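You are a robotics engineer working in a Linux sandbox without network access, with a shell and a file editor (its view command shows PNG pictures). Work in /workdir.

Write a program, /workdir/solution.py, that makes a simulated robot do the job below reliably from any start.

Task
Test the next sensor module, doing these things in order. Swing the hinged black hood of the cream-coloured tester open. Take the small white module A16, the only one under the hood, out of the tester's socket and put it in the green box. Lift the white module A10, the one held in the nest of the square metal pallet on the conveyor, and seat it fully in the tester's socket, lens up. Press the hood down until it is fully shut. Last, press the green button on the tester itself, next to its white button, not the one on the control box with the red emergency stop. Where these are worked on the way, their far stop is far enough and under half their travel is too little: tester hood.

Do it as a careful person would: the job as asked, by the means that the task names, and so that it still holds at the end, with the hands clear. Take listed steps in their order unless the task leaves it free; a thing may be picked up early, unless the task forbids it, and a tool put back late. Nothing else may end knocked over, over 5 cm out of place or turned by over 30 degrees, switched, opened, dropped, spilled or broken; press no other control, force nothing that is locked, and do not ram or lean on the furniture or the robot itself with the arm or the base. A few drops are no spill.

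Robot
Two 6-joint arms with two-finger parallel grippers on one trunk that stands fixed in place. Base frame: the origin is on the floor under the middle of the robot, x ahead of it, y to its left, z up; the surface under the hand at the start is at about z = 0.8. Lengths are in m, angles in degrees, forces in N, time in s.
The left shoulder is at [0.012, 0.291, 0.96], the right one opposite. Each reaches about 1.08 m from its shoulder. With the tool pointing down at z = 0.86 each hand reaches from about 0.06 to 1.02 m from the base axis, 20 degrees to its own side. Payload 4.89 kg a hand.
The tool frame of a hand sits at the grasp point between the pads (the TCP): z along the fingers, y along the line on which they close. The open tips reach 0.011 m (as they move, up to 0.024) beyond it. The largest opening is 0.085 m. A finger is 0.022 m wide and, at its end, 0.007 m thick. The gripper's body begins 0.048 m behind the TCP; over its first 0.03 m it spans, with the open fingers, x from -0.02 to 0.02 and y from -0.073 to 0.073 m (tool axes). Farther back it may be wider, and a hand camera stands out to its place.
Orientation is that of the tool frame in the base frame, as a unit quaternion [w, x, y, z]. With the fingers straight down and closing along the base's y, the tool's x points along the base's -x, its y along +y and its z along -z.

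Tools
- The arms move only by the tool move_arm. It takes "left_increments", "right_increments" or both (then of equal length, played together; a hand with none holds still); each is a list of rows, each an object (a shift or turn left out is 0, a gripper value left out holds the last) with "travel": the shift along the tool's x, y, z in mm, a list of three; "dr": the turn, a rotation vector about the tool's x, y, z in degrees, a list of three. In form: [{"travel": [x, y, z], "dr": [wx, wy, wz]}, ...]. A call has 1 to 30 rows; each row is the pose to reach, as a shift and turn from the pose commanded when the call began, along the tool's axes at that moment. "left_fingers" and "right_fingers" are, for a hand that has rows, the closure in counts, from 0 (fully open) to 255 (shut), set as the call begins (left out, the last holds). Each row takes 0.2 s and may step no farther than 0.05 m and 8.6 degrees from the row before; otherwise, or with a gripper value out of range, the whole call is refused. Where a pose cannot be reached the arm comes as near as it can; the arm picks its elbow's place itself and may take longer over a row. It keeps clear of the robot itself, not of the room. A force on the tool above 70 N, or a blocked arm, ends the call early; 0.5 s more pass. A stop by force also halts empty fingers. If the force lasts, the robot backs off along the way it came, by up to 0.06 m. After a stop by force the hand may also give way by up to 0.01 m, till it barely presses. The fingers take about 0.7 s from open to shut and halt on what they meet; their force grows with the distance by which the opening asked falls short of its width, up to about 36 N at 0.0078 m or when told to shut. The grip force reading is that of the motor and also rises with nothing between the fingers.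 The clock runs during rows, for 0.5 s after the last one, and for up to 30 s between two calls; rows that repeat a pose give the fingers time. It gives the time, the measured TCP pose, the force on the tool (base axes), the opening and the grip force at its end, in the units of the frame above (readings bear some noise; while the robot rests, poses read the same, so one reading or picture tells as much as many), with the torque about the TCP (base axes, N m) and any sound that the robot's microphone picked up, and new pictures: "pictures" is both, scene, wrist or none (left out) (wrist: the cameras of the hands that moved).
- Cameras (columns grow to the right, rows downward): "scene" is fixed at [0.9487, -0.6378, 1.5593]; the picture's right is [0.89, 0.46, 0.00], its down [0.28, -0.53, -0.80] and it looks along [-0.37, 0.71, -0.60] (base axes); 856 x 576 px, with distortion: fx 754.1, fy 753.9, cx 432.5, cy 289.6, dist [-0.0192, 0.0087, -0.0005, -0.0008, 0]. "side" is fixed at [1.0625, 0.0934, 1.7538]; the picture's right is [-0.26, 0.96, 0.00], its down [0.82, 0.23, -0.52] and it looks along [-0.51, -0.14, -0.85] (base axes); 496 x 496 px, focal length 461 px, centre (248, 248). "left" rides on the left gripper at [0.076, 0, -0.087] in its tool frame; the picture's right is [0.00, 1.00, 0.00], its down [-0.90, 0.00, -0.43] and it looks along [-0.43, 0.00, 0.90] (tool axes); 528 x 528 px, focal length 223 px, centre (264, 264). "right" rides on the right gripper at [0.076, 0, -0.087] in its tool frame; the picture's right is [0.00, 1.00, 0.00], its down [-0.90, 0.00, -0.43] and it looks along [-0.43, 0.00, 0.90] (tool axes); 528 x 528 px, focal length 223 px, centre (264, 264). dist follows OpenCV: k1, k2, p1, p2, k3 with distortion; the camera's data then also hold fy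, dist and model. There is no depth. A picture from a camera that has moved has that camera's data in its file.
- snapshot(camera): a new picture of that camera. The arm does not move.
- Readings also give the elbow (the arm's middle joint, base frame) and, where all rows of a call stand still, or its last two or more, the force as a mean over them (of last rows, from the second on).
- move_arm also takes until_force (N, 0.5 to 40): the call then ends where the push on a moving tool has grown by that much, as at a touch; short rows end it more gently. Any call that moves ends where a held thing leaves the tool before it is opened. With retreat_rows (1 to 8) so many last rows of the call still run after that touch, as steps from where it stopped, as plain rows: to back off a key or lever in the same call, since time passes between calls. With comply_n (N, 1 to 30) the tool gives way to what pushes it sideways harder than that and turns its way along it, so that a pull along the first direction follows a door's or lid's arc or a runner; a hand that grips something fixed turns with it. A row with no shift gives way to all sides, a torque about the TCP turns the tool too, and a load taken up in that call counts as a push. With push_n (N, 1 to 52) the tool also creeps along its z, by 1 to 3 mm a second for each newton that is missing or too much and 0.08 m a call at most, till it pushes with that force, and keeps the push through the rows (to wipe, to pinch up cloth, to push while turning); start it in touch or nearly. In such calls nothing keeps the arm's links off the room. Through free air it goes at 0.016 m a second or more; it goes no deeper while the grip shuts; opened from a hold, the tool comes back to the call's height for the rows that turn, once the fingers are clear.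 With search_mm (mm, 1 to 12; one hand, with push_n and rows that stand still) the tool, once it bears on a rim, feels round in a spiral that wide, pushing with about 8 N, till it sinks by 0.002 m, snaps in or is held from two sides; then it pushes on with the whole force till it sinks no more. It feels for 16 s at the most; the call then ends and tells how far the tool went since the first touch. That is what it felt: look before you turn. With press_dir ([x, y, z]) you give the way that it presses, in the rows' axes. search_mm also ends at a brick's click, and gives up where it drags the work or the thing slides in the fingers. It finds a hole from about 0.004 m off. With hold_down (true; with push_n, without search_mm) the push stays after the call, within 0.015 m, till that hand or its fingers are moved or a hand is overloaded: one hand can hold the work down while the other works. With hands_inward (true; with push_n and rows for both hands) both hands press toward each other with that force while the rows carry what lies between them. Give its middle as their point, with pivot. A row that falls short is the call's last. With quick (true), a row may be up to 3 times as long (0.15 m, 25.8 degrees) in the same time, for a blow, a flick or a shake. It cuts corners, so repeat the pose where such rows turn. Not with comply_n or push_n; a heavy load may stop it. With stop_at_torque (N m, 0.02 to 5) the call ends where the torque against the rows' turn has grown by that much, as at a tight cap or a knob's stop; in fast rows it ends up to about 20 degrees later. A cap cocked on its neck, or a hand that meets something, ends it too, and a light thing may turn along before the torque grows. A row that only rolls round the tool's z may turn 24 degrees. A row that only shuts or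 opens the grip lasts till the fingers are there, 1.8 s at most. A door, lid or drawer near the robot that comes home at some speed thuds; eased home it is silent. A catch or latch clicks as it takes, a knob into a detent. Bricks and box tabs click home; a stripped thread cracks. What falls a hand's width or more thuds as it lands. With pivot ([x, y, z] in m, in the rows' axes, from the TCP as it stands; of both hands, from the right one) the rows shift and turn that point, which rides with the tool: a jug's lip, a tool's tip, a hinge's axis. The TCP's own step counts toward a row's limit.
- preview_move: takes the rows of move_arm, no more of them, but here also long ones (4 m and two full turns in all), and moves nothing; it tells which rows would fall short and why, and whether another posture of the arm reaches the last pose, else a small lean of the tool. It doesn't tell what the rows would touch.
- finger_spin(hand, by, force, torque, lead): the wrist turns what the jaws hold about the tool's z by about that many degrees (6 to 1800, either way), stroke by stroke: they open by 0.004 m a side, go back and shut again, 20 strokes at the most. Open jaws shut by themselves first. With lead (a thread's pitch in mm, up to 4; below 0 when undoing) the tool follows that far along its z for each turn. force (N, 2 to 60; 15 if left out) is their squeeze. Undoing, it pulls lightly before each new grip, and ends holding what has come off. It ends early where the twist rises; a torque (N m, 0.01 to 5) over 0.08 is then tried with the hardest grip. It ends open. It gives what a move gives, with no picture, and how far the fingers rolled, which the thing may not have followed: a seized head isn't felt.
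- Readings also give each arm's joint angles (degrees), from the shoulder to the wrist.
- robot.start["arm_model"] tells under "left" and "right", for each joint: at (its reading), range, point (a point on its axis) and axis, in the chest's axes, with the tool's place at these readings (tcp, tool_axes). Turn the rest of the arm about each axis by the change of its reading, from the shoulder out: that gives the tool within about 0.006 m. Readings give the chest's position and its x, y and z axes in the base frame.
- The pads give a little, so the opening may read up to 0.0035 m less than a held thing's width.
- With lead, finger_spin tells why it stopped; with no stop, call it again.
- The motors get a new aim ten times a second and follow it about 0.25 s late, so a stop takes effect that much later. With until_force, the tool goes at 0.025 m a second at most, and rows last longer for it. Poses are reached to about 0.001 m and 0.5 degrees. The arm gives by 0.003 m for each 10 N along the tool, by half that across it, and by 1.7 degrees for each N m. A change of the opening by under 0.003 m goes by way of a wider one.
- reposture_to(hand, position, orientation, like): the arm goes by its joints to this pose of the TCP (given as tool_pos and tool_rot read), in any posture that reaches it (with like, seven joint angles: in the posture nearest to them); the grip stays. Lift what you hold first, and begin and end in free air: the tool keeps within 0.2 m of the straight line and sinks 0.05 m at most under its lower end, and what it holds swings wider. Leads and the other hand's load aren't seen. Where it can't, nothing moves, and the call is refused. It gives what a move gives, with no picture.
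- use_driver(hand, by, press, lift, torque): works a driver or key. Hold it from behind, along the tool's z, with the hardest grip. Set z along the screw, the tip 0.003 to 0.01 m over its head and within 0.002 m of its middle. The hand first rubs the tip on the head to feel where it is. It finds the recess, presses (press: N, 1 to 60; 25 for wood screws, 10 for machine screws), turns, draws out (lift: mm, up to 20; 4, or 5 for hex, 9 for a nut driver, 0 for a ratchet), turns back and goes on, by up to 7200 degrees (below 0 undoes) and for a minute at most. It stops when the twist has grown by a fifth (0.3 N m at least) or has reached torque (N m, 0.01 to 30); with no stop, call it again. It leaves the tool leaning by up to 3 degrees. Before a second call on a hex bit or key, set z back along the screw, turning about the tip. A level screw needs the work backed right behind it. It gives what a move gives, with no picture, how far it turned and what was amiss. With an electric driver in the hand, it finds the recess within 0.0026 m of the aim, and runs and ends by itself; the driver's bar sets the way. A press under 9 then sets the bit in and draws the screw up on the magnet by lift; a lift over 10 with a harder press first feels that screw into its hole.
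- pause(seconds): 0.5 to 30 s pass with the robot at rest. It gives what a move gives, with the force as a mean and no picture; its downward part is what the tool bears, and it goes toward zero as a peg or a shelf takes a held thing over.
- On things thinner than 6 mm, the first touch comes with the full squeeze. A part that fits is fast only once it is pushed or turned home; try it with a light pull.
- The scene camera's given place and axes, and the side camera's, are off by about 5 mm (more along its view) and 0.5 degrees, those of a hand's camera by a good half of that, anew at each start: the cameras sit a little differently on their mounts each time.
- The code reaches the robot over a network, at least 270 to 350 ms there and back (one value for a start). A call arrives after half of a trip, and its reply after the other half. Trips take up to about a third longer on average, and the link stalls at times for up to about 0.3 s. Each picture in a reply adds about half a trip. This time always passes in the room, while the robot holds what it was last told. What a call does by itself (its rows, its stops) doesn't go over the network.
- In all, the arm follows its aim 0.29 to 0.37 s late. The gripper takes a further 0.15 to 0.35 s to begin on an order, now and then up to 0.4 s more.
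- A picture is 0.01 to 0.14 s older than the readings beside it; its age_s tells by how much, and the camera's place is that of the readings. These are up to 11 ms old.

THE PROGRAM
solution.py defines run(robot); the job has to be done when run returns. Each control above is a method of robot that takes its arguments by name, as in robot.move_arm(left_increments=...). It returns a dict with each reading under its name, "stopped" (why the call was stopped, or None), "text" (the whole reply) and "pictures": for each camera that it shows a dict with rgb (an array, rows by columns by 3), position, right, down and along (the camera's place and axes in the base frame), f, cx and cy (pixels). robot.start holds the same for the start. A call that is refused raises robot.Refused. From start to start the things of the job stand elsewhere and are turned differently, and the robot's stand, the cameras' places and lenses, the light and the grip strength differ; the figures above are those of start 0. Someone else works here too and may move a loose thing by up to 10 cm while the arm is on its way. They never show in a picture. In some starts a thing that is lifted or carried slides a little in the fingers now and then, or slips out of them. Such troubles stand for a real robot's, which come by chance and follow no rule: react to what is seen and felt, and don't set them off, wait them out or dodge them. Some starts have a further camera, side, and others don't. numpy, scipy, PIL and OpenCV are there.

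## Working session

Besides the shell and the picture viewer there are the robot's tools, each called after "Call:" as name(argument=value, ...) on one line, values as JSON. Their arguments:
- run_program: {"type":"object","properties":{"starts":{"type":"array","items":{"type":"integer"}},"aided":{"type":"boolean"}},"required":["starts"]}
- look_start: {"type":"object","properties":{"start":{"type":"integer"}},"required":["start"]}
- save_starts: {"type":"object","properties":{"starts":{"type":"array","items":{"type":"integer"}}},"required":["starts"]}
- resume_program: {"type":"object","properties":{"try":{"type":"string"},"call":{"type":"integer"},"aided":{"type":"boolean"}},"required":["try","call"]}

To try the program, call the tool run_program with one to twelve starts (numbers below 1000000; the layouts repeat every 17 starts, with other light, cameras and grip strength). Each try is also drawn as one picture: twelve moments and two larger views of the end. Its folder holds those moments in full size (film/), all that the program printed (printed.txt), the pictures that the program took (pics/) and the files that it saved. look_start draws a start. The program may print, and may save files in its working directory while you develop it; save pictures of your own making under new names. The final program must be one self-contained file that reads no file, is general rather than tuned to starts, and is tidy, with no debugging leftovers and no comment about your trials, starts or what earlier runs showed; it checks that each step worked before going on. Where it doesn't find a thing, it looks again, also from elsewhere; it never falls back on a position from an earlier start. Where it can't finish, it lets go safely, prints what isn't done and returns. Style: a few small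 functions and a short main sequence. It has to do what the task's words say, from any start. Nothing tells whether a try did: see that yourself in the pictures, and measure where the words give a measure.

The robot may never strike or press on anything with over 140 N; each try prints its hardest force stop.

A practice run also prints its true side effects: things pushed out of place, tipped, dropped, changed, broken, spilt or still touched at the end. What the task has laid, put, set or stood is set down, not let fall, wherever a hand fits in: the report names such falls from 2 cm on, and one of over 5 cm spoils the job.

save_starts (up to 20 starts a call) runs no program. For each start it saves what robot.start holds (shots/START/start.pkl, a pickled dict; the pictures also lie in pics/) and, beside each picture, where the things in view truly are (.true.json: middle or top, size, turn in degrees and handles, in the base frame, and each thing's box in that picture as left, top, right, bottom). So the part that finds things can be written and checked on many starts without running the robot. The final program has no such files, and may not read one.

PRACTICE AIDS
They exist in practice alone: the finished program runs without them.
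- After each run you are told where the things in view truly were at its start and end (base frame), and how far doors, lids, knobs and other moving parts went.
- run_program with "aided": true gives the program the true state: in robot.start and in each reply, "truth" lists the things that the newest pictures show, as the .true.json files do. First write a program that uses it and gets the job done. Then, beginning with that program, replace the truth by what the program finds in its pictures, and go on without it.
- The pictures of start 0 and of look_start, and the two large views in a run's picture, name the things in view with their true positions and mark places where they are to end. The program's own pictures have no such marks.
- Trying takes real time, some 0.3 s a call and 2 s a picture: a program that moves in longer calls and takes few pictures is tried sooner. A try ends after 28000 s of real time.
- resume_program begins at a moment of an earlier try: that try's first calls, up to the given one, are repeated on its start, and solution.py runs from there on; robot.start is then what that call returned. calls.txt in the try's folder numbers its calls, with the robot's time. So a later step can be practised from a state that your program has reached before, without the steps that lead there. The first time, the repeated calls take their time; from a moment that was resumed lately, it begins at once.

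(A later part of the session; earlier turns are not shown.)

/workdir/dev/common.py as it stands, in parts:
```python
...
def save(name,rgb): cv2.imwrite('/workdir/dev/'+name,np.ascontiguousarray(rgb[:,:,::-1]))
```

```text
truly, parts that move: tester hood turns from 0 (shut) to 105 (open) degrees: -0 at the start, -0 to 105 on the way, -0 at the end; test button slides from 0 (shut) to 3 (open) mm: -0 at the start, -0 to 2.7 on the way, -0 at the end; emergency stop button slides from 0 (shut) to 7 (open) mm: 0 at the start, 0 to 0 on the way, 0 at the end; feed button slides from 0 (shut) to 3 (open) mm: -0 at the start, -0 to -0 on the way, -0 at the end; return button slides from 0 (shut) to 3 (open) mm: -0 at the start, -0 to -0 on the way, -0 at the end; nest switch turns from 0 (shut) to 90 (open) degrees: 0 at the start, 0 to 0 on the way, 0 at the end; main switch turns from 0 (shut) to 90 (open) degrees: 90 at the start, 90 to 90 on the way, 90 at the end; store button slides from 0 (shut) to 3 (open) mm: -0 at the start, -0 to -0 on the way, -0 at the end
The job is done.

start 132: the program ran to its end; ended at 372 s after 152 calls; force stops 0; side effects: none; picture: runs/028_start132/film.png
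truly, at the start (base frame, m): tester hood middle [0.618, -0.005, 0.868], turned to -0.0 degrees (shut 0.0, open 105.0); green pass box middle [0.378, 0.023, 0.817], turned 92.0 degrees; sensor module middle [0.839, 0.368, 0.963], turned -90.0 degrees; tester socket top [0.622, -0.005, 0.844], turned -90.0 degrees; test button middle [0.492, -0.055, 0.843], slid to -0.0 (shut 0.0, open 0.003); emergency stop button middle [0.51, -0.272, 0.881], slid to 0.0 (shut 0.0, open 0.007); feed button middle [0.494, -0.205, 0.855], slid to -0.0 (shut 0.0, open 0.003); nest switch middle [0.545, -0.15, 0.861], turned to 0.0 degrees (shut 0.0, open 90.0); return button middle [0.494, -0.152, 0.855], slid to -0.0 (shut 0.0, open 0.003); main switch middle [0.6, -0.272, 0.862], turned to 90.0 degrees (shut 0.0, open 90.0); store button middle [0.492, -0.022, 0.843], slid to -0.0 (shut 0.0, open 0.003); trim dial middle [0.5, 0.032, 0.849], turned to 0.0 degrees (shut -90.0, open 90.0); red reject box middle [0.534, -0.475, 0.817], turned -93.0 degrees; sensor module middle [0.518, 0.177, 0.819], turned -89.0 degrees; sensor module middle [0.517, 0.231, 0.819], turned -89.0 degrees; sensor module middle [0.519, 0.123, 0.819], turned -89.0 degrees
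truly, at the end (base frame, m): tester hood middle [0.618, -0.005, 0.868], turned to -0.0 degrees (shut 0.0, open 105.0); sensor module middle [0.38, 0.023, 0.818], turned -90.0 degrees; green pass box middle [0.378, 0.023, 0.817], turned 92.0 degrees; sensor module middle [0.623, -0.006, 0.858], turned -90.0 degrees; tester socket top [0.622, -0.005, 0.844], turned -90.0 degrees; test button middle [0.492, -0.055, 0.843], slid to -0.0 (shut 0.0, open 0.003); emergency stop button middle [0.51, -0.272, 0.881], slid to 0.0 (shut 0.0, open 0.007); feed button middle [0.494, -0.205, 0.855], slid to -0.0 (shut 0.0, open 0.003); main switch middle [0.6, -0.272, 0.862], turned to 90.0 degrees (shut 0.0, open 90.0); return button middle [0.494, -0.152, 0.855], slid to -0.0 (shut 0.0, open 0.003); nest switch middle [0.545, -0.15, 0.861], turned to 0.0 degrees (shut 0.0, open 90.0); sensor module middle [0.517, 0.231, 0.819], turned -89.0 degrees; sensor module middle [0.518, 0.177, 0.819], turned -89.0 degrees; sensor module middle [0.571, 0.233, 0.819], turned -89.0 degrees; red reject box middle [0.534, -0.475, 0.817], turned -93.0 degrees; black module tray middle [0.545, 0.178, 0.807], turned -89.0 degrees
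truly, parts that move: tester hood turns from 0 (shut) to 105 (open) degrees: -0 at the start, -0 to 105 on the way, -0 at the end; test button slides from 0 (shut) to 3 (open) mm: -0 at the start, -0 to 2.8 on the way, -0 at the end; emergency stop button slides from 0 (shut) to 7 (open) mm: 0 at the start, 0 to 0 on the way, 0 at the end; feed button slides from 0 (shut) to 3 (open) mm: -0 at the start, -0 to -0 on the way, -0 at the end; nest switch turns from 0 (shut) to 90 (open) degrees: 0 at the start, 0 to 0 on the way, 0 at the end; return button slides from 0 (shut) to 3 (open) mm: -0 at the start, -0 to -0 on the way, -0 at the end; main switch turns from 0 (shut) to 90 (open) degrees: 90 at the start, 90 to 90 on the way, 90 at the end; store button slides from 0 (shut) to 3 (open) mm: -0 at the start, -0 to -0 on the way, -0 at the end
The module has shifted in the fingers and is gripped anew.
The module has shifted in the fingers and is gripped anew.
The job is done.

start 133: the program ran to its end; ended at 301 s after 133 calls; force stops 0; side effects: none; picture: runs/028_start133/film.png
truly, at the start (base frame, m): tester hood middle [0.618, -0.055, 0.868], turned to -0.0 degrees (shut 0.0, open 105.0); green pass box middle [0.376, 0.084, 0.817], turned -136.0 degrees; sensor module middle [0.839, 0.318, 0.963], turned -90.0 degrees; tester socket top [0.622, -0.055, 0.844], turned -90.0 degrees; test button middle [0.492, -0.105, 0.843], slid to -0.0 (shut 0.0, open 0.003); sensor module middle [0.518, 0.127, 0.819], turned -89.0 degrees; sensor module middle [0.517, 0.181, 0.819], turned -89.0 degrees; trim dial middle [0.5, -0.018, 0.849], turned to 0.0 degrees (shut -90.0, open 90.0); sensor module middle [0.519, 0.073, 0.819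], turned -89.0 degrees; black module tray middle [0.545, 0.128, 0.807], turned -89.0 degrees; sensor module middle [0.571, 0.183, 0.819], turned -89.0 degrees; nest switch middle [0.545, -0.2, 0.861], turned to 0.0 degrees (shut 0.0, open 90.0); emergency stop button middle [0.51, -0.322, 0.881], slid to 0.0 (shut 0.0, open 0.007); return button middle [0.494, -0.202, 0.855], slid to -0.0 (shut 0.0, open 0.003); feed button middle [0.494, -0.255, 0.855], slid to -0.0 (shut 0.0, open 0.003); store button middle [0.492, -0.072, 0.843], slid to -0.0 (shut 0.0, open 0.003)
truly, at the end (base frame, m): tester hood middle [0.618, -0.055, 0.868], turned to -0.0 degrees (shut 0.0, open 105.0); sensor module middle [0.376, 0.083, 0.818], turned -90.0 degrees; green pass box middle [0.376, 0.084, 0.817], turned -136.0 degrees; sensor module middle [0.622, -0.055, 0.858], turned -90.0 degrees; tester socket top [0.622, -0.055, 0.844], turned -90.0 degrees; test button middle [0.492, -0.105, 0.843], slid to -0.0 (shut 0.0, open 0.003); emergency stop button middle [0.51, -0.322, 0.881], slid to 0.0 (shut 0.0, open 0.007); feed button middle [0.494, -0.255, 0.855], slid to -0.0 (shut 0.0, open 0.003); main switch middle [0.6, -0.322, 0.862], turned to 90.0 degrees (shut 0.0, open 90.0); return button middle [0.494, -0.202, 0.855], slid to -0.0 (shut 0.0, open 0.003); nest switch middle [0.545, -0.2, 0.861], turned to 0.0 degrees (shut 0.0, open 90.0); sensor module middle [0.517, 0.181, 0.819], turned -89.0 degrees; sensor module middle [0.518, 0.127, 0.819], turned -89.0 degrees; sensor module middle [0.571, 0.183, 0.819], turned -89.0 degrees; red reject box middle [0.534, -0.525, 0.817], turned -93.0 degrees; black module tray middle [0.545, 0.128, 0.807], turned -89.0 degrees
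truly, parts that move: tester hood turns from 0 (shut) to 105 (open) degrees: -0 at the start, -0 to 105 on the way, -0 at the end; test button slides from 0 (shut) to 3 (open) mm: -0 at the start, -0 to 2.8 on the way, -0 at the end; trim dial turns from -90 (shut) to 90 (open) degrees: 0 at the start, 0 to 0 on the way, 0 at the end; nest switch turns from 0 (shut) to 90 (open) degrees: 0 at the start, 0 to 0 on the way, 0 at the end; emergency stop button slides from 0 (shut) to 7 (open) mm: 0 at the start, 0 to 0 on the way, 0 at the end; return button slides from 0 (shut) to 3 (open) mm: -0 at the start, -0 to -0 on the way, -0 at the end; feed button slides from 0 (shut) to 3 (open) mm: -0 at the start, -0 to -0 on the way, -0 at the end; store button slides from 0 (shut) to 3 (open) mm: -0 at the start, -0 to -0 on the way, -0 at the end
The job is done.
```

```bash
cd /workdir; python - <<'E'
import glob,os
from PIL import Image,ImageDraw
W=150; C=10
rows=[]
for run,n in (('028_start127',20),('028_start128',10)):
    fs=sorted(glob.glob(f'runs/{run}/pics/*_left.png'))[9:9+n]
    fs+= [None]*(n-len(fs)); rows+=fs
im=Image.new('RGB',(W*C,W*3+125))
for c,f in enumerate(rows):
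    if f:
        p=Image.open(f).crop((114,90,414,390)).resize((W,W),Image.LANCZOS); ImageDraw.Draw(p).text((2,2),f.split('/')[1][-3:]+' '+os.path.basename(f)[:3],fill='yellow'); im.paste(p,(c%C*W,c//C*W))
for c,d in enumerate(sorted(glob.glob('runs/028_*'))):
    f=sorted(glob.glob(d+'/pics/*_right.png'))[-1]
    p=Image.open(f).crop((174,110,354,290)).resize((125,125),Image.LANCZOS); ImageDraw.Draw(p).text((2,2),d[-3:],fill='red'); im.paste(p,(c*125,3*W))
im.save('/tmp/a.png')
E
cmp solution.py runs/028_start133/solution.py && echo same; grep -nE "truth|open\(|pickle|imwrite|dbg" solution.py; grep -n "print(" solution.py
```

```text
same
595:    print(f"The {route.hand.side} hand has lost its module and looks for it.")
894:                print("The module has shifted in the fingers and is gripped anew.")
944:        print("The job is done.")
947:        print(f"Stopped: {reason}. Not done: {', '.join(to_do)}.")
```

View /tmp/a.png

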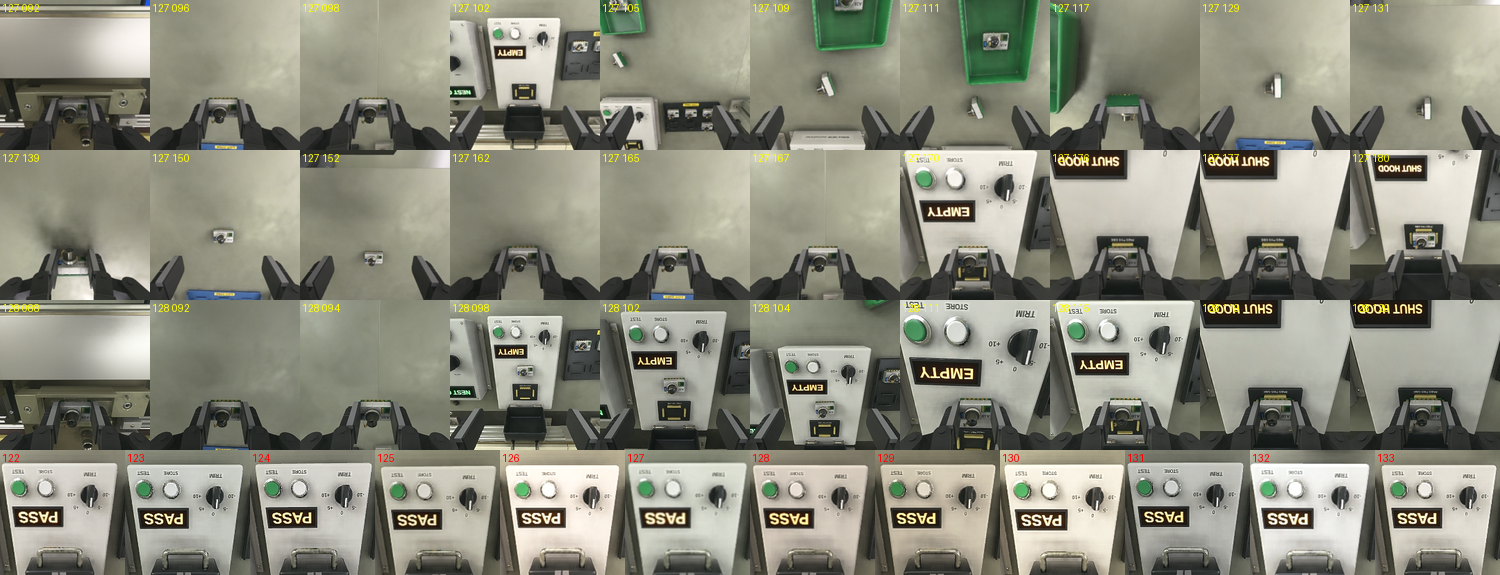

